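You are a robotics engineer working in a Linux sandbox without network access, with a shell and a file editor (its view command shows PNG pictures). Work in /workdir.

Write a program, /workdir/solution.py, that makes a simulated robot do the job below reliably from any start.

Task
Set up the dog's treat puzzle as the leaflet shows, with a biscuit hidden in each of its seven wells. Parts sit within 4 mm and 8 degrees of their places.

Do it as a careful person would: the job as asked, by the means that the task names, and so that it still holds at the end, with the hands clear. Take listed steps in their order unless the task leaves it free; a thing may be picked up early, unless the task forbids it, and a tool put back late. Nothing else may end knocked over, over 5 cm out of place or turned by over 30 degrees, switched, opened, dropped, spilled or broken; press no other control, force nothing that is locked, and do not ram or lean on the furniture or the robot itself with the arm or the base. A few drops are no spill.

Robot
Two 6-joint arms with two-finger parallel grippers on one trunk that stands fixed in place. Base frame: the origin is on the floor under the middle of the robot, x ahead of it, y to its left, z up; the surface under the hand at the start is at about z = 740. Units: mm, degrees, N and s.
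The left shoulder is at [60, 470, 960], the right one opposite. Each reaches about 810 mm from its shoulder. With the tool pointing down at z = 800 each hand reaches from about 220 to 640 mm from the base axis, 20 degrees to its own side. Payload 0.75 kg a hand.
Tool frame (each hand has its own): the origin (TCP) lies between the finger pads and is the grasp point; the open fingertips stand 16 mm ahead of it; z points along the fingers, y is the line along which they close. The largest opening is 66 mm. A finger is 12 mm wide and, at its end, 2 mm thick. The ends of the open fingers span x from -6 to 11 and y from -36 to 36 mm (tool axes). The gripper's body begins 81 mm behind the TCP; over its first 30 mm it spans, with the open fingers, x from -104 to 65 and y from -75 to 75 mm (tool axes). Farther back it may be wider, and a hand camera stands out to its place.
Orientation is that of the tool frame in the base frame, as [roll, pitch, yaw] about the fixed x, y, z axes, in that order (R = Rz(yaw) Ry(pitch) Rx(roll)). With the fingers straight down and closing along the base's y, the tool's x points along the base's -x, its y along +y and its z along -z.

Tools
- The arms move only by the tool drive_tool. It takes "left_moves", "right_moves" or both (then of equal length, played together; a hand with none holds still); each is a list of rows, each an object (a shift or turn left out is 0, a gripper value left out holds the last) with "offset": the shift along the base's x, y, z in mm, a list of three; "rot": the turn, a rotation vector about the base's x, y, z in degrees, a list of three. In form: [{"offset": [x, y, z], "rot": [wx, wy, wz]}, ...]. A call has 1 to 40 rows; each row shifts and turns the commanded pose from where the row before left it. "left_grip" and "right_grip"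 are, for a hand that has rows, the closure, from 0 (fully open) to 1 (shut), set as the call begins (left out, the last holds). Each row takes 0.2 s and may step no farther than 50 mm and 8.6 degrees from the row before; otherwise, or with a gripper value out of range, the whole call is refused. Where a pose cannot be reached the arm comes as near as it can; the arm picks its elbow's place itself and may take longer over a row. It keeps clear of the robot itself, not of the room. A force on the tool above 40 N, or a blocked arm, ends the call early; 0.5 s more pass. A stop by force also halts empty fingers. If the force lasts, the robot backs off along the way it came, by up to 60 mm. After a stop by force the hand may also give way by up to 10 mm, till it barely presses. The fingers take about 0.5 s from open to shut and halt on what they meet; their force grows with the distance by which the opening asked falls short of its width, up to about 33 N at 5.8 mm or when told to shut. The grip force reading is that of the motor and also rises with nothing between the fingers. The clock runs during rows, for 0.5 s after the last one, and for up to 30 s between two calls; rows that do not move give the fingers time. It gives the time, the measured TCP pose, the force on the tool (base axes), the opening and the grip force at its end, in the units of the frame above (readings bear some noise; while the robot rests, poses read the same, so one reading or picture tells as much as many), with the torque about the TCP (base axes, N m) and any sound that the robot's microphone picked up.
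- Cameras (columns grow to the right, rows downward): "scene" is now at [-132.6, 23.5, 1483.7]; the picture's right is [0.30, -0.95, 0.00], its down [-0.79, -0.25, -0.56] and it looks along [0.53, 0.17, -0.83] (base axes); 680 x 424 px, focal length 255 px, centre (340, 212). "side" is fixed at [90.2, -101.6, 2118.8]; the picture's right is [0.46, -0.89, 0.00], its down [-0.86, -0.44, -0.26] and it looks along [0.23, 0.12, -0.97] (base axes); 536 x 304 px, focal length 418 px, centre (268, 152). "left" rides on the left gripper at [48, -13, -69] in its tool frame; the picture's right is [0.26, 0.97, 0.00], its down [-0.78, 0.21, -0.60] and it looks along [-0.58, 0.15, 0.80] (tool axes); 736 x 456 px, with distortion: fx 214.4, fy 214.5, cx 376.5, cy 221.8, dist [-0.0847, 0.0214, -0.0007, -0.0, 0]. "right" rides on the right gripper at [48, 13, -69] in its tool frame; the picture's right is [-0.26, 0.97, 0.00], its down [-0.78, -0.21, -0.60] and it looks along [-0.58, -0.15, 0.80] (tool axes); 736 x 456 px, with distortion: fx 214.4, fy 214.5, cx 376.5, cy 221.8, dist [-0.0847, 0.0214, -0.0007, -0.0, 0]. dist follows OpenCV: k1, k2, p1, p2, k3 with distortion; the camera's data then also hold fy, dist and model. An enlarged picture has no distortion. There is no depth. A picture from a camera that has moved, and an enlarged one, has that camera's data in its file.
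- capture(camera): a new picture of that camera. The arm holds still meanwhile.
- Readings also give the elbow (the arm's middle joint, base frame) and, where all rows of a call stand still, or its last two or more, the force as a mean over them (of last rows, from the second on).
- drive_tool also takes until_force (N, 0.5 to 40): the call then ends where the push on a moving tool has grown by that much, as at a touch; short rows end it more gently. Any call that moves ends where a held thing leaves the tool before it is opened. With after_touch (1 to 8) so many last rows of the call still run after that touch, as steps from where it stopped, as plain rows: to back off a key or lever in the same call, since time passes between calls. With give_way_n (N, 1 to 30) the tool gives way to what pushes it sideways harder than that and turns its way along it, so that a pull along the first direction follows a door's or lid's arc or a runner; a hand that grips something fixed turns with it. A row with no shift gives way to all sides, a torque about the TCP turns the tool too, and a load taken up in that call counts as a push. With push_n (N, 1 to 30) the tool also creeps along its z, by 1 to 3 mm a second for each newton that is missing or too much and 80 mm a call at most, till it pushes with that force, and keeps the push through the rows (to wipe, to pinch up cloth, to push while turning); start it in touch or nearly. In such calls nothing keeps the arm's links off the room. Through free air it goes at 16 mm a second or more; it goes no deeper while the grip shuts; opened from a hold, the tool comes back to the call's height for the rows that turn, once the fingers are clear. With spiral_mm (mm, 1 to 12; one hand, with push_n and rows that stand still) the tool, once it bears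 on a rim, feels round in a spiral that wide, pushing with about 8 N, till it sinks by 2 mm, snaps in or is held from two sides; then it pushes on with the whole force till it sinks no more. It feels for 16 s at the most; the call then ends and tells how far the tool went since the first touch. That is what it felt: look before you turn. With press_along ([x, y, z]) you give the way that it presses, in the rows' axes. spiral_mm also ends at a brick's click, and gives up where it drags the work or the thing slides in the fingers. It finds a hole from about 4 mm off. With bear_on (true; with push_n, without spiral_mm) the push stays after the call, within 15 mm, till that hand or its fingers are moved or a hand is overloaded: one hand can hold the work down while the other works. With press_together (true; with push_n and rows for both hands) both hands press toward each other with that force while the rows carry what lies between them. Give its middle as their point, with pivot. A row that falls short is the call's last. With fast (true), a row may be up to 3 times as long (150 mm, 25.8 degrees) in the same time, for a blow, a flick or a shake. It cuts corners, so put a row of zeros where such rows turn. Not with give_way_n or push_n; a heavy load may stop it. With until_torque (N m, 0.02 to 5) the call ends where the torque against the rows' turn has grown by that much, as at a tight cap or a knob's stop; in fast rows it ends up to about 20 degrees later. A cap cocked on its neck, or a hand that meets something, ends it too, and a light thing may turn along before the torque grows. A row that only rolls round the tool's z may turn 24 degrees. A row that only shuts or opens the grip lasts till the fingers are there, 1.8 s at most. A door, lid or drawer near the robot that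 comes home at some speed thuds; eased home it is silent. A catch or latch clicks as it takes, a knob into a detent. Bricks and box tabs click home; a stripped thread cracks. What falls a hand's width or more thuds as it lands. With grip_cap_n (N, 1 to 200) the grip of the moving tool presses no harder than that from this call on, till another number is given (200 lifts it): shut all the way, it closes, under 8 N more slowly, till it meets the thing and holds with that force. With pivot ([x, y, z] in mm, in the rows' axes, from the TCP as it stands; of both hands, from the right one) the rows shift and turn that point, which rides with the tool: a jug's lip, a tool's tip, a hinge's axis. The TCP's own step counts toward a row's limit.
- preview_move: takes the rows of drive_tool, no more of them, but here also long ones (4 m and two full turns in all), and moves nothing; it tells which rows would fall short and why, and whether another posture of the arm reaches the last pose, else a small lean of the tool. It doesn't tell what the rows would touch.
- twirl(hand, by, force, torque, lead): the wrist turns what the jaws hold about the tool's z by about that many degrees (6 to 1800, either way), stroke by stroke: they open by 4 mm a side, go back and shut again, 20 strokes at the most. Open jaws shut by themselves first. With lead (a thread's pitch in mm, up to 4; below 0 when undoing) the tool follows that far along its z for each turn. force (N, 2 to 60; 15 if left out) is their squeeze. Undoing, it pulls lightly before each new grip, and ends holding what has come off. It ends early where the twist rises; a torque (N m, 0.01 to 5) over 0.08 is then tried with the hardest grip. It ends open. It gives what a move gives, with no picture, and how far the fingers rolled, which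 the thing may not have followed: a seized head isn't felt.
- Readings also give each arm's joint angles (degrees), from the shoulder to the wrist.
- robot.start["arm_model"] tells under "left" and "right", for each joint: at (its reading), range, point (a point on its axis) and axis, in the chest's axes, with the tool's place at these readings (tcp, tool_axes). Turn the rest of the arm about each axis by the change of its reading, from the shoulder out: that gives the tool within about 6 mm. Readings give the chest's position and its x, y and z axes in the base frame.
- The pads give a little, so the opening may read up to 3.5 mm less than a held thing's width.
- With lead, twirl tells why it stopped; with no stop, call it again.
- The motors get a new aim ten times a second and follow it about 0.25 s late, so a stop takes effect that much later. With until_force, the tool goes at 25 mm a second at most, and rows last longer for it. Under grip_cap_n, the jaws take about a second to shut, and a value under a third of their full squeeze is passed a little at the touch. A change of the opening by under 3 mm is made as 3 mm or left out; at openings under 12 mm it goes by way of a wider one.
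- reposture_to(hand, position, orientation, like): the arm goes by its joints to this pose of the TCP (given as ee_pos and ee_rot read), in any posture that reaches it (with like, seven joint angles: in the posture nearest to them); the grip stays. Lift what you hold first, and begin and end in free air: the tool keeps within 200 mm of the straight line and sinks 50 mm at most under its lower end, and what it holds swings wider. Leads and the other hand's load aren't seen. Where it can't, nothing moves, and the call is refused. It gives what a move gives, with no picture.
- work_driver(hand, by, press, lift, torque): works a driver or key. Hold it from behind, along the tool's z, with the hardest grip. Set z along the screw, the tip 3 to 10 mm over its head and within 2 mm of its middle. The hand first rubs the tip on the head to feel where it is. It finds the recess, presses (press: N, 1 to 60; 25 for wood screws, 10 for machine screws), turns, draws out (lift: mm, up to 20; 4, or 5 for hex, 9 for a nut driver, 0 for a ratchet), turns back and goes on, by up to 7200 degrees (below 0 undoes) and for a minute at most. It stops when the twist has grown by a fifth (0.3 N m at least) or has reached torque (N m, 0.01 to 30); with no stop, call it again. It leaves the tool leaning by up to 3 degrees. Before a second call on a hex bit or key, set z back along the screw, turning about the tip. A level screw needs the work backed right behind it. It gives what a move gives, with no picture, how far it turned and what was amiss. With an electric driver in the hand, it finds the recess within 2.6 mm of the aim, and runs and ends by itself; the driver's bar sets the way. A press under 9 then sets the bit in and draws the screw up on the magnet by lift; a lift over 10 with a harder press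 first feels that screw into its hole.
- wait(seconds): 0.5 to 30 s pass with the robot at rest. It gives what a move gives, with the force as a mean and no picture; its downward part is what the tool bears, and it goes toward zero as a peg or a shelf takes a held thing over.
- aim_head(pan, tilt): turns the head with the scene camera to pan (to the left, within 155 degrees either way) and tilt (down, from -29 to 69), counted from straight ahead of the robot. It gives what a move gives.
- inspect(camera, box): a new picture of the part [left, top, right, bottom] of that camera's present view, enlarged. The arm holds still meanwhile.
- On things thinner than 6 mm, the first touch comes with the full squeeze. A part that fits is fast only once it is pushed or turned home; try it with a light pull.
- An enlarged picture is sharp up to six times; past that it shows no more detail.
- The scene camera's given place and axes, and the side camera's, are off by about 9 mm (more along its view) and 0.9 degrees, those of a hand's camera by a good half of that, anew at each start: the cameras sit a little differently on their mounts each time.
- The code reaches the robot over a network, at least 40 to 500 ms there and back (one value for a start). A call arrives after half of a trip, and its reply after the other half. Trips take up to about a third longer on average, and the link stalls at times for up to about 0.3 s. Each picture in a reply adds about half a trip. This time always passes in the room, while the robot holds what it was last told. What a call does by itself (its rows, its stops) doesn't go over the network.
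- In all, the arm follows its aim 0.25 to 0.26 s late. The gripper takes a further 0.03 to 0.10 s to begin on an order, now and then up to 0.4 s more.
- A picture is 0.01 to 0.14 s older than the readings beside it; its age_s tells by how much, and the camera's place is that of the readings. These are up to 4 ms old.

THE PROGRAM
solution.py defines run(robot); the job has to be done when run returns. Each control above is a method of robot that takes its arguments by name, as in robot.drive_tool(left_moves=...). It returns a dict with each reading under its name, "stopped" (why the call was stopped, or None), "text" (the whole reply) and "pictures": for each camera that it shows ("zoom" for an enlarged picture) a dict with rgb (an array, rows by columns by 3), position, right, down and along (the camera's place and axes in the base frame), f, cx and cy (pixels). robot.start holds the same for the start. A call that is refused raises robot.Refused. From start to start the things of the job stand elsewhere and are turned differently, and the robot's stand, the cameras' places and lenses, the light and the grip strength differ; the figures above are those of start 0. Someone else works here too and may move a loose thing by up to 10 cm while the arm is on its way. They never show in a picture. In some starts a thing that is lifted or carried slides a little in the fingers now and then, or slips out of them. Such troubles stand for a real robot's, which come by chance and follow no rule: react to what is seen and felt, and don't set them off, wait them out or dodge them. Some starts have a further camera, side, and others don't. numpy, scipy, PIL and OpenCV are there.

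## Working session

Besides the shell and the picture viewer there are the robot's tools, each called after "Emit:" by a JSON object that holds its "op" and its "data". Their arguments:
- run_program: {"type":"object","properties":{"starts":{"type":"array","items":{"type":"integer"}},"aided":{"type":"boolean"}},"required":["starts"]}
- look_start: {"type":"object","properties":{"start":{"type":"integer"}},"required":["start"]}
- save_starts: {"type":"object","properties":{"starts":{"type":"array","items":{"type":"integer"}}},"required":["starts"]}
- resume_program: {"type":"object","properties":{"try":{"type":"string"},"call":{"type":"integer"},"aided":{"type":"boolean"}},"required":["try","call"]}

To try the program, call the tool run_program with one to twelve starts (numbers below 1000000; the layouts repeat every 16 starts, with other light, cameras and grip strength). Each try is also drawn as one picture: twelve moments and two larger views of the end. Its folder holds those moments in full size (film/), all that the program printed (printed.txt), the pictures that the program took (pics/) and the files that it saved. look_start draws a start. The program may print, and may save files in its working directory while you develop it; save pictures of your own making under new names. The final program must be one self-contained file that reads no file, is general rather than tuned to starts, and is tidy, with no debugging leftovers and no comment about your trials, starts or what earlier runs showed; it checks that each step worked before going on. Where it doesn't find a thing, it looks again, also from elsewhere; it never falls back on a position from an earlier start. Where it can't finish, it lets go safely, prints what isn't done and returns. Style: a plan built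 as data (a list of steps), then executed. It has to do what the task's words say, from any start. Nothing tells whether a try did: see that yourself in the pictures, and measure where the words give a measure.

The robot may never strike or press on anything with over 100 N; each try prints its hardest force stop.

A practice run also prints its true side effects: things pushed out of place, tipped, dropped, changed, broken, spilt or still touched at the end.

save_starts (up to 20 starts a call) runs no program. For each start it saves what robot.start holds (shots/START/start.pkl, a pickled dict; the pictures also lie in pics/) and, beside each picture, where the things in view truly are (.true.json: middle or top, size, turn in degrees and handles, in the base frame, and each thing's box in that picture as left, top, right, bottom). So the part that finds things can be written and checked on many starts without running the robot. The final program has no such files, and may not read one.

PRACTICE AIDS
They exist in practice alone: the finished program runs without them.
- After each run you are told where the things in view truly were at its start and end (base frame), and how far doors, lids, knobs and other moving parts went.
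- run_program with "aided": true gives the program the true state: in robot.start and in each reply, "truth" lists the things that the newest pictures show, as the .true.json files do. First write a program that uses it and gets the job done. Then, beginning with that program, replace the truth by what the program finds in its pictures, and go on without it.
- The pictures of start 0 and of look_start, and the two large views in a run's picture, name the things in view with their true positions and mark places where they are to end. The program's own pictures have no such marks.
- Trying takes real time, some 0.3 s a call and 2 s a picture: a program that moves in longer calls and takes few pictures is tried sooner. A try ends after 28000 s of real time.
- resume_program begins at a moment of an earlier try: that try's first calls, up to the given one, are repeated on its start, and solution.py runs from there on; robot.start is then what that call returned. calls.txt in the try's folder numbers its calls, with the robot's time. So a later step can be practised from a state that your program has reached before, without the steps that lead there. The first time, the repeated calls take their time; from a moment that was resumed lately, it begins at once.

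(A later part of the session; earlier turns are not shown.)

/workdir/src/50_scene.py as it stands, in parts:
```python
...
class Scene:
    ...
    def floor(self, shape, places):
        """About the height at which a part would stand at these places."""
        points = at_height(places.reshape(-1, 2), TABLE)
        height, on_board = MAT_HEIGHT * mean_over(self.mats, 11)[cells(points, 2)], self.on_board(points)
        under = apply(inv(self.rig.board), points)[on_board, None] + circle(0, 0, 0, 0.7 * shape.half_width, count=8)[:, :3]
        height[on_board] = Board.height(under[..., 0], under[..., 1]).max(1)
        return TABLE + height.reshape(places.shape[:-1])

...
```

Emit:
{"op": "run_program", "data": {"starts": [116,117,118,119,120,121,122,123,124,125,126,127]}}

```text
start 116: the program ran to its end; ended at 530 s after 256 calls; force stops 0; side effects: none; picture: runs/025_start116/film.png
truly, at the start (base frame, mm): dog puzzle board middle [561.0, -120.0, 759.0], turned -91.0 degrees; round dog biscuit middle [456.0, -577.0, 747.0], turned 113.0 degrees; round dog biscuit middle [631.0, -626.0, 747.0], turned -8.0 degrees; round dog biscuit middle [446.0, -357.0, 754.0], turned -34.0 degrees; round dog biscuit middle [408.0, -163.0, 747.0], turned -165.0 degrees; round dog biscuit middle [502.0, -380.0, 754.0], turned 90.0 degrees; round dog biscuit middle [648.0, -286.0, 754.0], turned 116.0 degrees; round dog biscuit middle [474.0, -488.0, 752.0], turned 84.0 degrees; blue sliding cover middle [725.0, 202.0, 753.0], turned 13.0 degrees; red sliding cover middle [587.0, 82.0, 760.0], turned -3.0 degrees; yellow sliding cover middle [421.0, 98.0, 760.0], turned 29.0 degrees; bone stop block middle [540.0, 195.0, 761.0], turned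 -90.0 degrees; green hiding cup middle [624.0, 310.0, 762.0], turned 159.0 degrees; orange hiding cup middle [479.0, 321.0, 762.0], turned 21.0 degrees; orange hiding cup middle [385.0, -350.0, 762.0], turned 89.0 degrees; green hiding cup middle [655.0, -458.0, 769.0], turned -61.0 degrees
truly, at the end (base frame, mm): dog puzzle board middle [561.0, -120.0, 759.0], turned -91.0 degrees; round dog biscuit middle [517.0, -147.0, 757.0], turned 151.0 degrees; round dog biscuit middle [518.0, -40.0, 757.0], turned 15.0 degrees; round dog biscuit middle [606.0, -153.0, 757.0], turned -159.0 degrees; round dog biscuit middle [518.0, -93.0, 757.0], turned 83.0 degrees; round dog biscuit middle [608.0, -25.0, 757.0], turned 104.0 degrees; round dog biscuit middle [606.0, -89.0, 757.0], turned -168.0 degrees; blue sliding cover middle [717.0, 106.0, 753.0], turned 12.0 degrees; red sliding cover middle [587.0, 82.0, 760.0], turned -3.0 degrees; yellow sliding cover middle [421.0, 98.0, 760.0], turned 29.0 degrees; bone stop block middle [540.0, 195.0, 761.0], turned -90.0 degrees; green hiding cup middle [624.0, 310.0, 762.0], turned 159.0 degrees; orange hiding cup middle [479.0, 321.0, 762.0], turned 21.0 degrees; orange hiding cup middle [385.0, -350.0, 762.0], turned 89.0 degrees; green hiding cup middle [655.0, -458.0, 769.0], turned -61.0 degrees; biscuit mat middle [540.0, -380.0, 743.0], turned -90.0 degrees
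Setback: the blue cover is out of reach
Setback: the blue cover is out of reach
Setback: the blue cover is out of reach
Setback: the blue cover is out of reach
Setback: the blue cover is out of reach
Setback: the blue cover is out of reach
Setback: the blue cover is out of reach
Setback: the blue cover is out of reach
Setback: the blue cover is out of reach
Setback: the blue cover is out of reach
Setback: the blue cover is out of reach
Setback: the blue cover is out of reach
Setback: the blue cover is out of reach
Setback: the blue cover is out of reach
Stopped: no way was found to put the blue cover to (80.3, -43.0) on the board. Not done: put the blue cover to (80.3, -43.0) on the board; slide the blue cover to (-81.0, -43.0) on the board; put the red cover to (80.3, -43.0) on the board; slide the red cover to (-27.8, -43.0) on the board; put the yellow cover to (80.3, -43.0) on the board; slide the yellow cover to (25.2, -43.0) on the board; put the bone block to (80.3, -43.0) on the board; put the green cup to (-96.0, 46.0) on the board; put the orange cup to (-32.0, 46.0) on the board; put the orange cup to (32.0, 46.0) on the board; put the green cup to (96.0, 46.0) on the board

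start 117: the program ran to its end; ended at 1177 s after 420 calls; force stops 0; side effects: none; picture: runs/025_start117/film.png
truly, at the start (base frame, mm): dog puzzle board middle [500.0, 90.0, 759.0], turned -90.0 degrees; round dog biscuit middle [592.0, -189.0, 754.0], turned 67.0 degrees; round dog biscuit middle [394.0, -401.0, 747.0], turned 98.0 degrees; round dog biscuit middle [492.0, -126.0, 754.0], turned 92.0 degrees; round dog biscuit middle [401.0, -92.0, 754.0], turned -164.0 degrees; round dog biscuit middle [452.0, -180.0, 754.0], turned 90.0 degrees; round dog biscuit middle [570.0, -133.0, 754.0], turned 63.0 degrees; round dog biscuit middle [342.0, -21.0, 747.0], turned -18.0 degrees; blue sliding cover middle [668.0, 268.0, 753.0], turned 98.0 degrees; red sliding cover middle [564.0, 295.0, 760.0], turned -28.0 degrees; yellow sliding cover middle [360.0, 58.0, 753.0], turned -27.0 degrees; bone stop block middle [583.0, 473.0, 758.0], turned 82.0 degrees; green hiding cup middle [388.0, 529.0, 762.0], turned -150.0 degrees; orange hiding cup middle [351.0, 172.0, 762.0], turned -58.0 degrees; orange hiding cup middle [479.0, -354.0, 762.0], turned -61.0 degrees; green hiding cup middle [719.0, -381.0, 762.0], turned -75.0 degrees
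truly, at the end (base frame, mm): dog puzzle board middle [500.0, 90.0, 759.0], turned -90.0 degrees; round dog biscuit middle [545.0, -6.0, 757.0], turned 67.0 degrees; round dog biscuit middle [456.0, 62.0, 757.0], turned -155.0 degrees; round dog biscuit middle [545.0, 122.0, 757.0], turned 131.0 degrees; round dog biscuit middle [457.0, 116.0, 757.0], turned 169.0 degrees; round dog biscuit middle [545.0, 59.0, 757.0], turned 99.0 degrees; round dog biscuit middle [544.0, 186.0, 757.0], turned 12.0 degrees; blue sliding cover middle [458.0, 171.0, 781.0], turned 90.0 degrees; red sliding cover middle [458.0, 118.0, 781.0], turned -90.0 degrees; yellow sliding cover middle [458.0, 65.0, 781.0], turned -90.0 degrees; bone stop block middle [456.0, 11.0, 782.0], turned 90.0 degrees; green hiding cup middle [546.0, 187.0, 790.0], turned 171.0 degrees; orange hiding cup middle [546.0, 122.0, 790.0], turned -59.0 degrees; orange hiding cup middle [546.0, 59.0, 790.0], turned -13.0 degrees; green hiding cup middle [545.0, -5.0, 790.0], turned -44.0 degrees; cover mat middle [484.0, 357.0, 743.0], turned -89.0 degrees

start 118: the program ran to its end; ended at 959 s after 375 calls; force stops 0; side effects: none; picture: runs/025_start118/film.png
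truly, at the start (base frame, mm): dog puzzle board middle [474.0, -19.0, 759.0], turned -86.0 degrees; round dog biscuit middle [329.0, -375.0, 754.0], turned 59.0 degrees; round dog biscuit middle [605.0, -497.0, 747.0], turned 166.0 degrees; round dog biscuit middle [336.0, -467.0, 747.0], turned -31.0 degrees; round dog biscuit middle [324.0, -82.0, 747.0], turned 8.0 degrees; round dog biscuit middle [402.0, -280.0, 754.0], turned 90.0 degrees; round dog biscuit middle [275.0, -392.0, 747.0], turned 76.0 degrees; round dog biscuit middle [534.0, -476.0, 747.0], turned 98.0 degrees; blue sliding cover middle [318.0, 432.0, 753.0], turned 76.0 degrees; red sliding cover middle [319.0, 73.0, 753.0], turned -9.0 degrees; yellow sliding cover middle [350.0, 174.0, 760.0], turned -67.0 degrees; bone stop block middle [542.0, 254.0, 761.0], turned 129.0 degrees; green hiding cup middle [682.0, 463.0, 762.0], turned 117.0 degrees; orange hiding cup middle [441.0, 209.0, 769.0], turned -115.0 degrees; orange hiding cup middle [332.0, -298.0, 769.0], turned -24.0 degrees; green hiding cup middle [461.0, -227.0, 769.0], turned 16.0 degrees
truly, at the end (base frame, mm): dog puzzle board middle [474.0, -19.0, 759.0], turned -86.0 degrees; round dog biscuit middle [432.0, -50.0, 757.0], turned 62.0 degrees; round dog biscuit middle [425.0, 59.0, 757.0], turned -81.0 degrees; round dog biscuit middle [521.0, -48.0, 757.0], turned 106.0 degrees; round dog biscuit middle [512.0, 81.0, 757.0], turned 23.0 degrees; round dog biscuit middle [428.0, 3.0, 757.0], turned 60.0 degrees; round dog biscuit middle [526.0, -112.0, 757.0], turned -150.0 degrees; round dog biscuit middle [516.0, 17.0, 757.0], turned -169.0 degrees; blue sliding cover middle [425.0, 58.0, 781.0], turned -86.0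 degrees; red sliding cover middle [428.0, 5.0, 781.0], turned -86.0 degrees; yellow sliding cover middle [434.0, -48.0, 781.0], turned -85.0 degrees; bone stop block middle [437.0, -103.0, 782.0], turned -86.0 degrees; green hiding cup middle [512.0, 80.0, 790.0], turned 70.0 degrees; orange hiding cup middle [518.0, 16.0, 790.0], turned -98.0 degrees; orange hiding cup middle [523.0, -48.0, 790.0], turned 51.0 degrees; green hiding cup middle [528.0, -112.0, 790.0], turned 20.0 degrees

start 119: the program ran to its end; ended at 970 s after 374 calls; force stops 0; side effects: none; picture: runs/025_start119/film.png
truly, at the start (base frame, mm): dog puzzle board middle [439.0, -5.0, 759.0], turned -97.0 degrees; round dog biscuit middle [283.0, -202.0, 747.0], turned -122.0 degrees; round dog biscuit middle [289.0, -37.0, 747.0], turned 57.0 degrees; round dog biscuit middle [579.0, -186.0, 751.0], turned -159.0 degrees; round dog biscuit middle [562.0, -337.0, 754.0], turned 34.0 degrees; round dog biscuit middle [402.0, -280.0, 754.0], turned 90.0 degrees; round dog biscuit middle [296.0, -101.0, 747.0], turned -88.0 degrees; round dog biscuit middle [487.0, -507.0, 747.0], turned 160.0 degrees; blue sliding cover middle [440.0, 205.0, 760.0], turned -90.0 degrees; red sliding cover middle [380.0, 469.0, 753.0], turned 88.0 degrees; yellow sliding cover middle [522.0, 215.0, 760.0], turned 78.0 degrees; bone stop block middle [440.0, 295.0, 761.0], turned -90.0 degrees; green hiding cup middle [705.0, 231.0, 762.0], turned -3.0 degrees; orange hiding cup middle [597.0, 53.0, 762.0], turned -75.0 degrees; orange hiding cup middle [341.0, -431.0, 762.0], turned 58.0 degrees; green hiding cup middle [585.0, -83.0, 762.0], turned -9.0 degrees
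truly, at the end (base frame, mm): dog puzzle board middle [439.0, -6.0, 759.0], turned -97.0 degrees; round dog biscuit middle [495.0, 85.0, 757.0], turned 88.0 degrees; round dog biscuit middle [472.0, -108.0, 757.0], turned -176.0 degrees; round dog biscuit middle [488.0, 19.0, 757.0], turned 95.0 degrees; round dog biscuit middle [406.0, 79.0, 757.0], turned -28.0 degrees; round dog biscuit middle [398.0, 26.0, 757.0], turned -177.0 degrees; blue sliding cover middle [407.0, 81.0, 781.0], turned -97.0 degrees; red sliding cover middle [399.0, 28.0, 781.0], turned 83.0 degrees; yellow sliding cover middle [392.0, -24.0, 781.0], turned 83.0 degrees; bone stop block middle [386.0, -82.0, 782.0], turned 83.0 degrees; green hiding cup middle [473.0, -107.0, 790.0], turned 117.0 degrees; orange hiding cup middle [480.0, -42.0, 790.0], turned -93.0 degrees; orange hiding cup middle [488.0, 20.0, 790.0], turned -178.0 degrees; green hiding cup middle [496.0, 83.0, 790.0], turned -17.0 degrees; biscuit mat middle [440.0, -280.0, 743.0], turned -90.0 degrees; cover mat middle [440.0, 250.0, 743.0], turned -90.0 degrees
Setback: stopped in row 16 (right hand): the held thing left the tool; the commanded pose is now the measured one

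start 120: the program ran to its end; ended at 820 s after 342 calls; force stops 0; side effects: none; picture: runs/025_start120/film.png
truly, at the start (base frame, mm): dog puzzle board middle [450.0, -10.0, 759.0], turned -90.0 degrees; round dog biscuit middle [393.0, -462.0, 747.0], turned -167.0 degrees; round dog biscuit middle [306.0, -39.0, 747.0], turned -2.0 degrees; round dog biscuit middle [285.0, -249.0, 747.0], turned -138.0 degrees; round dog biscuit middle [597.0, -501.0, 747.0], turned 177.0 degrees; round dog biscuit middle [402.0, -280.0, 754.0], turned 90.0 degrees; round dog biscuit middle [669.0, -330.0, 747.0], turned -38.0 degrees; round dog biscuit middle [314.0, -89.0, 747.0], turned -179.0 degrees; blue sliding cover middle [485.0, 234.0, 760.0], turned 74.0 degrees; red sliding cover middle [338.0, 206.0, 760.0], turned 76.0 degrees; yellow sliding cover middle [304.0, 89.0, 753.0], turned -19.0 degrees; bone stop block middle [455.0, 504.0, 754.0], turned -96.0 degrees; green hiding cup middle [589.0, 57.0, 762.0], turned -119.0 degrees; orange hiding cup middle [593.0, -70.0, 762.0], turned -101.0 degrees; orange hiding cup middle [477.0, -322.0, 769.0], turned 3.0 degrees; green hiding cup middle [523.0, -216.0, 769.0], turned 155.0 degrees
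truly, at the end (base frame, mm): dog puzzle board middle [450.0, -10.0, 759.0], turned -90.0 degrees; round dog biscuit middle [495.0, -42.0, 757.0], turned -67.0 degrees; round dog biscuit middle [496.0, 86.0, 757.0], turned 18.0 degrees; round dog biscuit middle [496.0, -105.0, 757.0], turned -134.0 degrees; round dog biscuit middle [406.0, 16.0, 757.0], turned -174.0 degrees; round dog biscuit middle [407.0, -37.0, 757.0], turned 69.0 degrees; round dog biscuit middle [495.0, 22.0, 757.0], turned 2.0 degrees; round dog biscuit middle [406.0, 72.0, 757.0], turned -118.0 degrees; blue sliding cover middle [406.0, 72.0, 781.0], turned 90.0 degrees; red sliding cover middle [406.0, 19.0, 781.0], turned 90.0 degrees; yellow sliding cover middle [407.0, -36.0, 781.0], turned -89.0 degrees; bone stop block middle [407.0, -92.0, 782.0], turned 90.0 degrees; green hiding cup middle [496.0, 87.0, 790.0], turned -98.0 degrees; orange hiding cup middle [496.0, 21.0, 790.0], turned -90.0 degrees; orange hiding cup middle [496.0, -43.0, 790.0], turned 25.0 degrees; green hiding cup middle [496.0, -106.0, 790.0], turned 166.0 degrees

start 121: the program ran to its end; ended at 1386 s after 458 calls; force stops 0; side effects: none; picture: runs/025_start121/film.png
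truly, at the start (base frame, mm): dog puzzle board middle [450.0, -10.0, 759.0], turned -90.0 degrees; round dog biscuit middle [311.0, -122.0, 747.0], turned 156.0 degrees; round dog biscuit middle [492.0, -264.0, 754.0], turned 147.0 degrees; round dog biscuit middle [612.0, -189.0, 747.0], turned -6.0 degrees; round dog biscuit middle [284.0, -252.0, 747.0], turned -63.0 degrees; round dog biscuit middle [404.0, -291.0, 754.0], turned 90.0 degrees; round dog biscuit middle [431.0, -342.0, 754.0], turned 72.0 degrees; round dog biscuit middle [576.0, -71.0, 747.0], turned -153.0 degrees; blue sliding cover middle [421.0, 189.0, 760.0], turned -88.0 degrees; red sliding cover middle [457.0, 390.0, 753.0], turned 14.0 degrees; yellow sliding cover middle [315.0, -56.0, 753.0], turned -6.0 degrees; bone stop block middle [337.0, 425.0, 754.0], turned 86.0 degrees; green hiding cup middle [528.0, 320.0, 769.0], turned 102.0 degrees; orange hiding cup middle [276.0, 252.0, 768.0], turned 169.0 degrees; orange hiding cup middle [572.0, -460.0, 762.0], turned 26.0 degrees; green hiding cup middle [707.0, -286.0, 762.0], turned -21.0 degrees
truly, at the end (base frame, mm): dog puzzle board middle [450.0, -10.0, 759.0], turned -90.0 degrees; round dog biscuit middle [406.0, 16.0, 757.0], turned 125.0 degrees; round dog biscuit middle [496.0, 22.0, 757.0], turned 8.0 degrees; round dog biscuit middle [496.0, -42.0, 757.0], turned 2.0 degrees; round dog biscuit middle [406.0, -37.0, 757.0], turned 70.0 degrees; round dog biscuit middle [407.0, 71.0, 757.0], turned -83.0 degrees; round dog biscuit middle [495.0, -106.0, 757.0], turned -146.0 degrees; blue sliding cover middle [408.0, 72.0, 781.0], turned -90.0 degrees; red sliding cover middle [406.0, 19.0, 781.0], turned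 -90.0 degrees; yellow sliding cover middle [407.0, -34.0, 781.0], turned -90.0 degrees; bone stop block middle [406.0, -92.0, 782.0], turned -90.0 degrees; green hiding cup middle [496.0, 87.0, 790.0], turned 85.0 degrees; orange hiding cup middle [495.0, 23.0, 790.0], turned -61.0 degrees; orange hiding cup middle [496.0, -43.0, 790.0], turned 66.0 degrees; green hiding cup middle [495.0, -107.0, 790.0], turned 30.0 degrees; biscuit mat middle [442.0, -291.0, 743.0], turned -90.0 degrees
Setback: the biscuit is not where it was
Setback: the biscuit is not where it was
Setback: the biscuit is not where it was
Setback: the biscuit is not where it was
Setback: the biscuit is not where it was
Setback: the biscuit is not where it was

start 122: the program ran to its end; ended at 919 s after 377 calls; force stops 0; side effects: puzzle cup2 on the floor; picture: runs/025_start122/film.png
truly, at the start (base frame, mm): dog puzzle board middle [453.0, -7.0, 759.0], turned -91.0 degrees; round dog biscuit middle [386.0, -531.0, 747.0], turned 127.0 degrees; round dog biscuit middle [311.0, -120.0, 747.0], turned -135.0 degrees; round dog biscuit middle [704.0, -335.0, 747.0], turned 165.0 degrees; round dog biscuit middle [499.0, -241.0, 754.0], turned -175.0 degrees; round dog biscuit middle [404.0, -278.0, 754.0], turned 88.0 degrees; round dog biscuit middle [580.0, -196.0, 752.0], turned -145.0 degrees; round dog biscuit middle [542.0, -261.0, 754.0], turned 66.0 degrees; blue sliding cover middle [664.0, 307.0, 753.0], turned -42.0 degrees; red sliding cover middle [483.0, 201.0, 760.0], turned -10.0 degrees; yellow sliding cover middle [297.0, 324.0, 759.0], turned -21.0 degrees; bone stop block middle [484.0, 308.0, 761.0], turned -136.0 degrees; green hiding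 cup middle [388.0, 406.0, 762.0], turned -169.0 degrees; orange hiding cup middle [557.0, 177.0, 769.0], turned 139.0 degrees; orange hiding cup middle [281.0, -342.0, 762.0], turned -153.0 degrees; green hiding cup middle [511.0, -547.0, 762.0], turned 137.0 degrees
truly, at the end (base frame, mm): dog puzzle board middle [453.0, -6.0, 759.0], turned -91.0 degrees; round dog biscuit middle [408.0, -31.0, 757.0], turned 146.0 degrees; round dog biscuit middle [500.0, 90.0, 757.0], turned -108.0 degrees; round dog biscuit middle [497.0, -40.0, 757.0], turned -142.0 degrees; round dog biscuit middle [411.0, 76.0, 757.0], turned -88.0 degrees; round dog biscuit middle [410.0, 21.0, 757.0], turned 66.0 degrees; round dog biscuit middle [497.0, -104.0, 757.0], turned -51.0 degrees; round dog biscuit middle [499.0, 24.0, 757.0], turned 62.0 degrees; blue sliding cover middle [412.0, 77.0, 781.0], turned -91.0 degrees; red sliding cover middle [409.0, 24.0, 781.0], turned -91.0 degrees; yellow sliding cover middle [410.0, -29.0, 781.0], turned -91.0 degrees; bone stop block middle [407.0, -87.0, 782.0], turned 89.0 degrees; green hiding cup middle [500.0, 89.0, 790.0], turned 157.0 degrees; orange hiding cup middle [500.0, 25.0, 790.0], turned 103.0 degrees; orange hiding cup middle [220.0, -315.0, 20.0], turned -142.0 degrees; green hiding cup middle [511.0, -547.0, 762.0], turned 137.0 degrees
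Setback: stopped in row 6 (right hand): the held thing left the tool; the commanded pose is now the measured one
Stopped: no loose orange cup was found. Not done: put the orange cup to (32.0, 46.0) on the board; put the green cup to (96.0, 46.0) on the board

start 123: the program ran to its end; ended at 824 s after 341 calls; force stops 0; side effects: none; picture: runs/025_start123/film.png
truly, at the start (base frame, mm): dog puzzle board middle [439.0, 31.0, 759.0], turned -86.0 degrees; round dog biscuit middle [504.0, -295.0, 754.0], turned 162.0 degrees; round dog biscuit middle [270.0, -184.0, 747.0], turned 65.0 degrees; round dog biscuit middle [595.0, -92.0, 747.0], turned -16.0 degrees; round dog biscuit middle [289.0, -285.0, 747.0], turned 63.0 degrees; round dog biscuit middle [402.0, -230.0, 754.0], turned 90.0 degrees; round dog biscuit middle [293.0, -74.0, 747.0], turned 64.0 degrees; round dog biscuit middle [475.0, -220.0, 754.0], turned -87.0 degrees; blue sliding cover middle [400.0, 276.0, 760.0], turned 115.0 degrees; red sliding cover middle [454.0, 491.0, 753.0], turned 104.0 degrees; yellow sliding cover middle [315.0, 214.0, 760.0], turned 82.0 degrees; bone stop block middle [297.0, 356.0, 760.0], turned 149.0 degrees; green hiding cup middle [628.0, 491.0, 762.0], turned -28.0 degrees; orange hiding cup middle [707.0, 385.0, 762.0], turned -108.0 degrees; orange hiding cup middle [443.0, -159.0, 769.0], turned -148.0 degrees; green hiding cup middle [630.0, -509.0, 762.0], turned 153.0 degrees
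truly, at the end (base frame, mm): dog puzzle board middle [439.0, 31.0, 759.0], turned -86.0 degrees; round dog biscuit middle [392.0, 110.0, 757.0], turned -93.0 degrees; round dog biscuit middle [486.0, 1.0, 757.0], turned -13.0 degrees; round dog biscuit middle [482.0, 65.0, 757.0], turned -3.0 degrees; round dog biscuit middle [490.0, -63.0, 757.0], turned 106.0 degrees; round dog biscuit middle [398.0, 0.0, 757.0], turned 61.0 degrees; round dog biscuit middle [477.0, 130.0, 757.0], turned 98.0 degrees; round dog biscuit middle [393.0, 55.0, 757.0], turned -94.0 degrees; blue sliding cover middle [392.0, 110.0, 781.0], turned 94.0 degrees; red sliding cover middle [395.0, 57.0, 781.0], turned 94.0 degrees; yellow sliding cover middle [397.0, 4.0, 781.0], turned 94.0 degrees; bone stop block middle [401.0, -52.0, 782.0], turned -86.0 degrees; green hiding cup middle [478.0, 130.0, 790.0], turned -65.0 degrees; orange hiding cup middle [483.0, 66.0, 790.0], turned -156.0 degrees; orange hiding cup middle [487.0, 3.0, 790.0], turned -144.0 degrees; green hiding cup middle [491.0, -62.0, 790.0], turned -164.0 degrees

start 124: the program ran to its end; ended at 945 s after 373 calls; force stops 0; side effects: none; picture: runs/025_start124/film.png
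truly, at the start (base frame, mm): dog puzzle board middle [502.0, 33.0, 759.0], turned -90.0 degrees; round dog biscuit middle [390.0, -421.0, 747.0], turned -143.0 degrees; round dog biscuit middle [358.0, -8.0, 747.0], turned -75.0 degrees; round dog biscuit middle [498.0, -297.0, 754.0], turned -41.0 degrees; round dog biscuit middle [342.0, 70.0, 747.0], turned 180.0 degrees; round dog biscuit middle [452.0, -230.0, 754.0], turned 90.0 degrees; round dog biscuit middle [570.0, -383.0, 747.0], turned 12.0 degrees; round dog biscuit middle [726.0, -237.0, 747.0], turned -155.0 degrees; blue sliding cover middle [526.0, 230.0, 760.0], turned 131.0 degrees; red sliding cover middle [364.0, 437.0, 753.0], turned -146.0 degrees; yellow sliding cover middle [366.0, 234.0, 760.0], turned -148.0 degrees; bone stop block middle [647.0, 153.0, 754.0], turned -101.0 degrees; green hiding cup middle [496.0, 343.0, 769.0], turned -122.0 degrees; orange hiding cup middle [672.0, 422.0, 762.0], turned -177.0 degrees; orange hiding cup middle [486.0, -428.0, 762.0], turned -52.0 degrees; green hiding cup middle [309.0, -282.0, 762.0], turned 24.0 degrees
truly, at the end (base frame, mm): dog puzzle board middle [502.0, 33.0, 759.0], turned -90.0 degrees; round dog biscuit middle [546.0, -64.0, 757.0], turned 177.0 degrees; round dog biscuit middle [547.0, 131.0, 757.0], turned -54.0 degrees; round dog biscuit middle [458.0, 6.0, 757.0], turned 119.0 degrees; round dog biscuit middle [459.0, 115.0, 757.0], turned -123.0 degrees; round dog biscuit middle [458.0, 59.0, 757.0], turned 176.0 degrees; round dog biscuit middle [547.0, 66.0, 757.0], turned 82.0 degrees; round dog biscuit middle [548.0, 1.0, 757.0], turned -157.0 degrees; blue sliding cover middle [460.0, 115.0, 781.0],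 turned 90.0 degrees; red sliding cover middle [460.0, 62.0, 781.0], turned 90.0 degrees; yellow sliding cover middle [458.0, 9.0, 781.0], turned -90.0 degrees; bone stop block middle [458.0, -49.0, 782.0], turned 90.0 degrees; green hiding cup middle [548.0, 129.0, 790.0], turned -142.0 degrees; orange hiding cup middle [547.0, 66.0, 790.0], turned 123.0 degrees; orange hiding cup middle [547.0, 1.0, 790.0], turned 58.0 degrees; green hiding cup middle [547.0, -63.0, 790.0], turned -45.0 degrees

start 125: the program ran to its end; ended at 1010 s after 408 calls; force stops 0; side effects: none; picture: runs/025_start125/film.png
truly, at the start (base frame, mm): dog puzzle board middle [475.0, -13.0, 759.0], turned -83.0 degrees; round dog biscuit middle [328.0, -59.0, 747.0], turned -17.0 degrees; round dog biscuit middle [399.0, -491.0, 747.0], turned 17.0 degrees; round dog biscuit middle [302.0, -130.0, 747.0], turned -116.0 degrees; round dog biscuit middle [274.0, -264.0, 747.0], turned -23.0 degrees; round dog biscuit middle [402.0, -280.0, 754.0], turned 90.0 degrees; round dog biscuit middle [395.0, -386.0, 752.0], turned -177.0 degrees; round dog biscuit middle [441.0, -545.0, 747.0], turned 139.0 degrees; blue sliding cover middle [487.0, 180.0, 760.0], turned 25.0 degrees; red sliding cover middle [310.0, 201.0, 760.0], turned -116.0 degrees; yellow sliding cover middle [319.0, 76.0, 753.0], turned -5.0 degrees; bone stop block middle [465.0, 461.0, 754.0], turned -98.0 degrees; green hiding cup middle [557.0, 292.0, 769.0], turned -9.0 degrees; orange hiding cup middle [638.0, 392.0, 762.0], turned -68.0 degrees; orange hiding cup middle [536.0, -378.0, 769.0], turned 39.0 degrees; green hiding cup middle [552.0, -215.0, 769.0], turned 76.0 degrees
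truly, at the end (base frame, mm): dog puzzle board middle [475.0, -13.0, 759.0], turned -83.0 degrees; round dog biscuit middle [508.0, 89.0, 757.0], turned 0.0 degrees; round dog biscuit middle [523.0, -40.0, 757.0], turned -11.0 degrees; round dog biscuit middle [421.0, 62.0, 757.0], turned -38.0 degrees; round dog biscuit middle [531.0, -104.0, 757.0], turned 19.0 degrees; round dog biscuit middle [435.0, -47.0, 757.0], turned 65.0 degrees; round dog biscuit middle [428.0, 8.0, 757.0], turned -60.0 degrees; round dog biscuit middle [515.0, 25.0, 757.0], turned -136.0 degrees; blue sliding cover middle [421.0, 63.0, 781.0], turned -83.0 degrees; red sliding cover middle [428.0, 9.0, 781.0], turned -83.0 degrees; yellow sliding cover middle [435.0, -43.0, 781.0], turned -83.0 degrees; bone stop block middle [441.0, -100.0, 782.0], turned 97.0 degrees; green hiding cup middle [508.0, 88.0, 790.0], turned 21.0 degrees; orange hiding cup middle [516.0, 24.0, 790.0], turned -99.0 degrees; orange hiding cup middle [524.0, -40.0, 790.0], turned 46.0 degrees; green hiding cup middle [531.0, -104.0, 790.0], turned 83.0 degrees

start 126: the program ran to its end; ended at 1003 s after 381 calls; force stops 0; side effects: none; picture: runs/025_start126/film.png
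truly, at the start (base frame, mm): dog puzzle board middle [446.0, 11.0, 759.0], turned -90.0 degrees; round dog biscuit middle [451.0, -475.0, 747.0], turned -103.0 degrees; round dog biscuit middle [272.0, -142.0, 747.0], turned -76.0 degrees; round dog biscuit middle [318.0, -19.0, 747.0], turned -52.0 degrees; round dog biscuit middle [286.0, 85.0, 747.0], turned -48.0 degrees; round dog biscuit middle [402.0, -280.0, 754.0], turned 90.0 degrees; round dog biscuit middle [317.0, -322.0, 754.0], turned -39.0 degrees; round dog biscuit middle [645.0, -482.0, 747.0], turned 153.0 degrees; blue sliding cover middle [440.0, 205.0, 760.0], turned -90.0 degrees; red sliding cover middle [309.0, 223.0, 760.0], turned -83.0 degrees; yellow sliding cover middle [461.0, 445.0, 753.0], turned -112.0 degrees; bone stop block middle [340.0, 348.0, 760.0], turned -77.0 degrees; green hiding cup middle [554.0, 360.0, 766.0], turned 1.0 degrees; orange hiding cup middle [604.0, 126.0, 762.0], turned 80.0 degrees; orange hiding cup middle [506.0, -302.0, 769.0], turned -149.0 degrees; green hiding cup middle [603.0, 51.0, 762.0], turned -32.0 degrees
truly, at the end (base frame, mm): dog puzzle board middle [446.0, 11.0, 759.0], turned -90.0 degrees; round dog biscuit middle [492.0, -23.0, 757.0], turned -103.0 degrees; round dog biscuit middle [492.0, 44.0, 757.0], turned -36.0 degrees; round dog biscuit middle [492.0, 108.0, 757.0], turned -31.0 degrees; round dog biscuit middle [402.0, -17.0, 757.0], turned 58.0 degrees; round dog biscuit middle [493.0, -86.0, 757.0], turned -29.0 degrees; round dog biscuit middle [403.0, 37.0, 757.0], turned 169.0 degrees; blue sliding cover middle [405.0, 93.0, 781.0], turned -90.0 degrees; red sliding cover middle [403.0, 40.0, 781.0], turned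 -90.0 degrees; yellow sliding cover middle [402.0, -13.0, 781.0], turned -90.0 degrees; bone stop block middle [402.0, -70.0, 782.0], turned 90.0 degrees; green hiding cup middle [493.0, 106.0, 790.0], turned -38.0 degrees; orange hiding cup middle [492.0, 44.0, 790.0], turned 48.0 degrees; orange hiding cup middle [491.0, -22.0, 790.0], turned -118.0 degrees; green hiding cup middle [492.0, -85.0, 790.0], turned -101.0 degrees; biscuit mat middle [440.0, -280.0, 743.0], turned -90.0 degrees

start 127: the program ran to its end; ended at 998 s after 411 calls; force stops 0; side effects: puzzle cup1 on the floor; picture: runs/025_start127/film.png
truly, at the start (base frame, mm): dog puzzle board middle [450.0, -110.0, 759.0], turned -90.0 degrees; round dog biscuit middle [277.0, -447.0, 747.0], turned -28.0 degrees; round dog biscuit middle [563.0, -523.0, 747.0], turned -125.0 degrees; round dog biscuit middle [354.0, -371.0, 754.0], turned 107.0 degrees; round dog biscuit middle [532.0, -288.0, 754.0], turned -49.0 degrees; round dog biscuit middle [402.0, -380.0, 754.0], turned 90.0 degrees; round dog biscuit middle [632.0, -304.0, 747.0], turned -70.0 degrees; round dog biscuit middle [676.0, -487.0, 747.0], turned -94.0 degrees; blue sliding cover middle [519.0, 131.0, 760.0], turned 77.0 degrees; red sliding cover middle [518.0, 218.0, 760.0], turned -178.0 degrees; yellow sliding cover middle [310.0, -129.0, 753.0], turned -17.0 degrees; bone stop block middle [413.0, 213.0, 761.0], turned -70.0 degrees; green hiding cup middle [376.0, 299.0, 762.0], turned -53.0 degrees; orange hiding cup middle [301.0, -21.0, 762.0], turned -37.0 degrees; orange hiding cup middle [344.0, -271.0, 768.0], turned 166.0 degrees; green hiding cup middle [619.0, -167.0, 762.0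], turned 175.0 degrees
truly, at the end (base frame, mm): dog puzzle board middle [450.0, -110.0, 759.0], turned -90.0 degrees; round dog biscuit middle [497.0, -206.0, 757.0], turned -5.0 degrees; round dog biscuit middle [407.0, -84.0, 757.0], turned -112.0 degrees; round dog biscuit middle [407.0, -30.0, 757.0], turned -43.0 degrees; round dog biscuit middle [495.0, -78.0, 757.0], turned 111.0 degrees; round dog biscuit middle [495.0, -143.0, 757.0], turned -39.0 degrees; round dog biscuit middle [495.0, -14.0, 757.0], turned -45.0 degrees; blue sliding cover middle [407.0, -28.0, 781.0], turned 90.0 degrees; red sliding cover middle [407.0, -81.0, 781.0], turned 90.0 degrees; yellow sliding cover middle [407.0, -134.0, 781.0], turned -90.0 degrees; bone stop block middle [407.0, -191.0, 782.0], turned 90.0 degrees; green hiding cup middle [376.0, 299.0, 762.0], turned -53.0 degrees; orange hiding cup middle [311.0, -226.0, 22.0], turned -82.0 degrees; orange hiding cup middle [495.0, -77.0, 790.0], turned 60.0 degrees; green hiding cup middle [495.0, -14.0, 790.0], turned -166.0 degrees; biscuit mat middle [440.0, -380.0, 743.0], turned -90.0 degrees
Setback: stopped in row 6 (right hand): the held thing left the tool; the commanded pose is now the measured one
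Setback: stopped in row 6 (right hand): the held thing left the tool; the commanded pose is now the measured one
Stopped: no loose orange cup was found. Not done: put the orange cup to (32.0, 46.0) on the board; put the green cup to (96.0, 46.0) on the board
```

```bash
cd /workdir
for s in 122 127; do echo == $s; tail -75 runs/025_start$s/calls.txt | awk '{printf "%s:%s:%s ", $1,$2,substr($4,1,3)} END {print ""}'; ls runs/025_start$s/pics | grep png | sed 's/.png//' | tail -52 | tr '\n' ' '; echo; done; head -3 runs/025_start122/calls.txt; tail -2 runs/025_start122/calls.txt
```

```text
== 122
303:780.1:dri 304:785.1:dri 305:785.3:cap 306:788.5:dri 307:790.1:dri 308:792.4:dri 309:792.5:cap 310:795.4:dri 311:795.5:cap 312:798.4:dri 313:798.5:cap 314:801.4:dri 315:801.5:cap 316:804.4:dri 317:807.1:dri 318:807.2:cap 319:815.6:dri 320:824.5:dri 321:824.7:cap 322:835.8:dri 323:839.1:dri 324:839.2:cap 325:842.0:dri 326:844.6:dri 327:846.5:dri 328:848.0:dri 329:849.8:dri 330:851.2:dri 331:856.4:dri 332:857.2:rep 333:858.4:aim 334:858.5:cap 335:859.1:ins 336:860.8:aim 337:860.9:cap 338:861.3:ins 339:862.1:ins 340:865.7:ins 341:867.5:aim 342:867.7:cap 343:868.0:ins 344:869.1:ins 345:872.9:ins 346:874.6:aim 347:874.7:cap 348:875.0:ins 349:876.0:ins 350:877.3:ins 351:880.0:ins 352:880.5:ins 353:881.4:ins 354:881.9:ins 355:883.0:ins 356:884.7:ins 357:885.1:ins 358:887.6:aim 359:887.7:cap 360:888.1:ins 361:888.9:ins 362:892.7:ins 363:895.9:ins 364:896.9:ins 365:897.5:ins 366:900.4:ins 367:902.0:ins 368:904.4:aim 369:904.5:cap 370:904.8:ins 371:905.8:ins 372:909.7:ins 373:912.2:ins 374:913.8:ins 375:914.4:ins 376:916.8:ins 377:918.5:ins 
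336_left 339_left 342_left 344_left 346_left 351_left 355_left 357_left 359_left 361_left 364_left 367_right 371_right 381_scene 382_zoom 384_scene 385_zoom 386_zoom 387_zoom 389_scene 390_zoom 391_zoom 392_zoom 394_scene 395_zoom 396_zoom 397_zoom 398_zoom 399_zoom 400_zoom 401_zoom 402_zoom 403_zoom 404_zoom 406_scene 407_zoom 408_zoom 409_zoom 410_zoom 411_zoom 412_zoom 413_zoom 414_zoom 416_scene 417_zoom 418_zoom 419_zoom 420_zoom 421_zoom 422_zoom 423_zoom 424_zoom 
== 127
337:815.5:dri 338:816.7:dri 339:818.3:dri 340:819.7:dri 341:826.7:dri 342:827.5:rep 343:828.6:aim 344:828.7:cap 345:829.2:ins 346:830.8:aim 347:830.8:cap 348:831.1:ins 349:837.2:ins 350:843.4:ins 351:854.2:dri 352:854.3:cap 353:865.9:dri 354:866.0:cap 355:867.8:dri 356:870.0:dri 357:871.6:dri 358:874.0:dri 359:882.6:dri 360:883.4:dri 361:883.5:cap 362:886.2:dri 363:887.8:dri 364:887.9:cap 365:891.4:dri 366:891.5:cap 367:894.1:dri 368:894.2:cap 369:896.8:dri 370:896.9:cap 371:899.6:dri 372:902.0:dri 373:902.0:cap 374:909.6:dri 375:910.7:aim 376:910.8:cap 377:911.0:ins 378:912.9:ins 379:918.4:ins 380:923.6:aim 381:923.7:cap 382:923.9:ins 383:924.3:ins 384:925.3:ins 385:927.0:ins 386:927.5:ins 387:929.7:ins 388:930.0:ins 389:931.9:ins 390:934.9:ins 391:935.2:ins 392:938.3:aim 393:938.3:cap 394:938.6:ins 395:939.2:ins 396:948.5:ins 397:954.1:ins 398:961.9:ins 399:962.2:ins 400:964.7:ins 401:967.3:ins 402:969.2:aim 403:969.3:cap 404:969.5:ins 405:970.2:ins 406:977.2:ins 407:985.0:ins 408:992.5:ins 409:992.8:ins 410:995.2:ins 411:998.1:ins 
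371_right 374_right 377_right 379_right 382_right 392_scene 393_zoom 395_scene 396_zoom 397_zoom 398_zoom 400_right 402_right 410_right 413_right 415_right 417_right 419_right 422_right 425_scene 426_zoom 427_zoom 428_zoom 430_scene 431_zoom 432_zoom 433_zoom 434_zoom 435_zoom 436_zoom 437_zoom 438_zoom 439_zoom 440_zoom 442_scene 443_zoom 444_zoom 445_zoom 446_zoom 447_zoom 448_zoom 449_zoom 450_zoom 452_scene 453_zoom 454_zoom 455_zoom 456_zoom 457_zoom 458_zoom 459_zoom 460_zoom 
1 2.5 s reposture_to
2 4.4 s reposture_to
3 5.6 s aim_head
376 916.8 s inspect
377 918.5 s inspect
```

```bash
cd /workdir && wc -l src/* && ls runs | tail -30
```

```text
  106 src/10_geometry.py
  212 src/20_shapes.py
  205 src/30_vision.py
   55 src/40_kinematics.py
   63 src/45_rig.py
  126 src/47_arm.py
  336 src/50_scene.py
  217 src/60_planner.py
  513 src/70_job.py
 1833 total
021_start11
022_start9
023_start100
023_start101
023_start102
023_start103
023_start104
023_start105
024_start106
024_start107
024_start108
024_start109
024_start110
024_start111
024_start112
024_start113
024_start114
024_start115
025_start116
025_start117
025_start118
025_start119
025_start120
025_start121
025_start122
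025_start123
025_start124
025_start125
025_start126
025_start127
```

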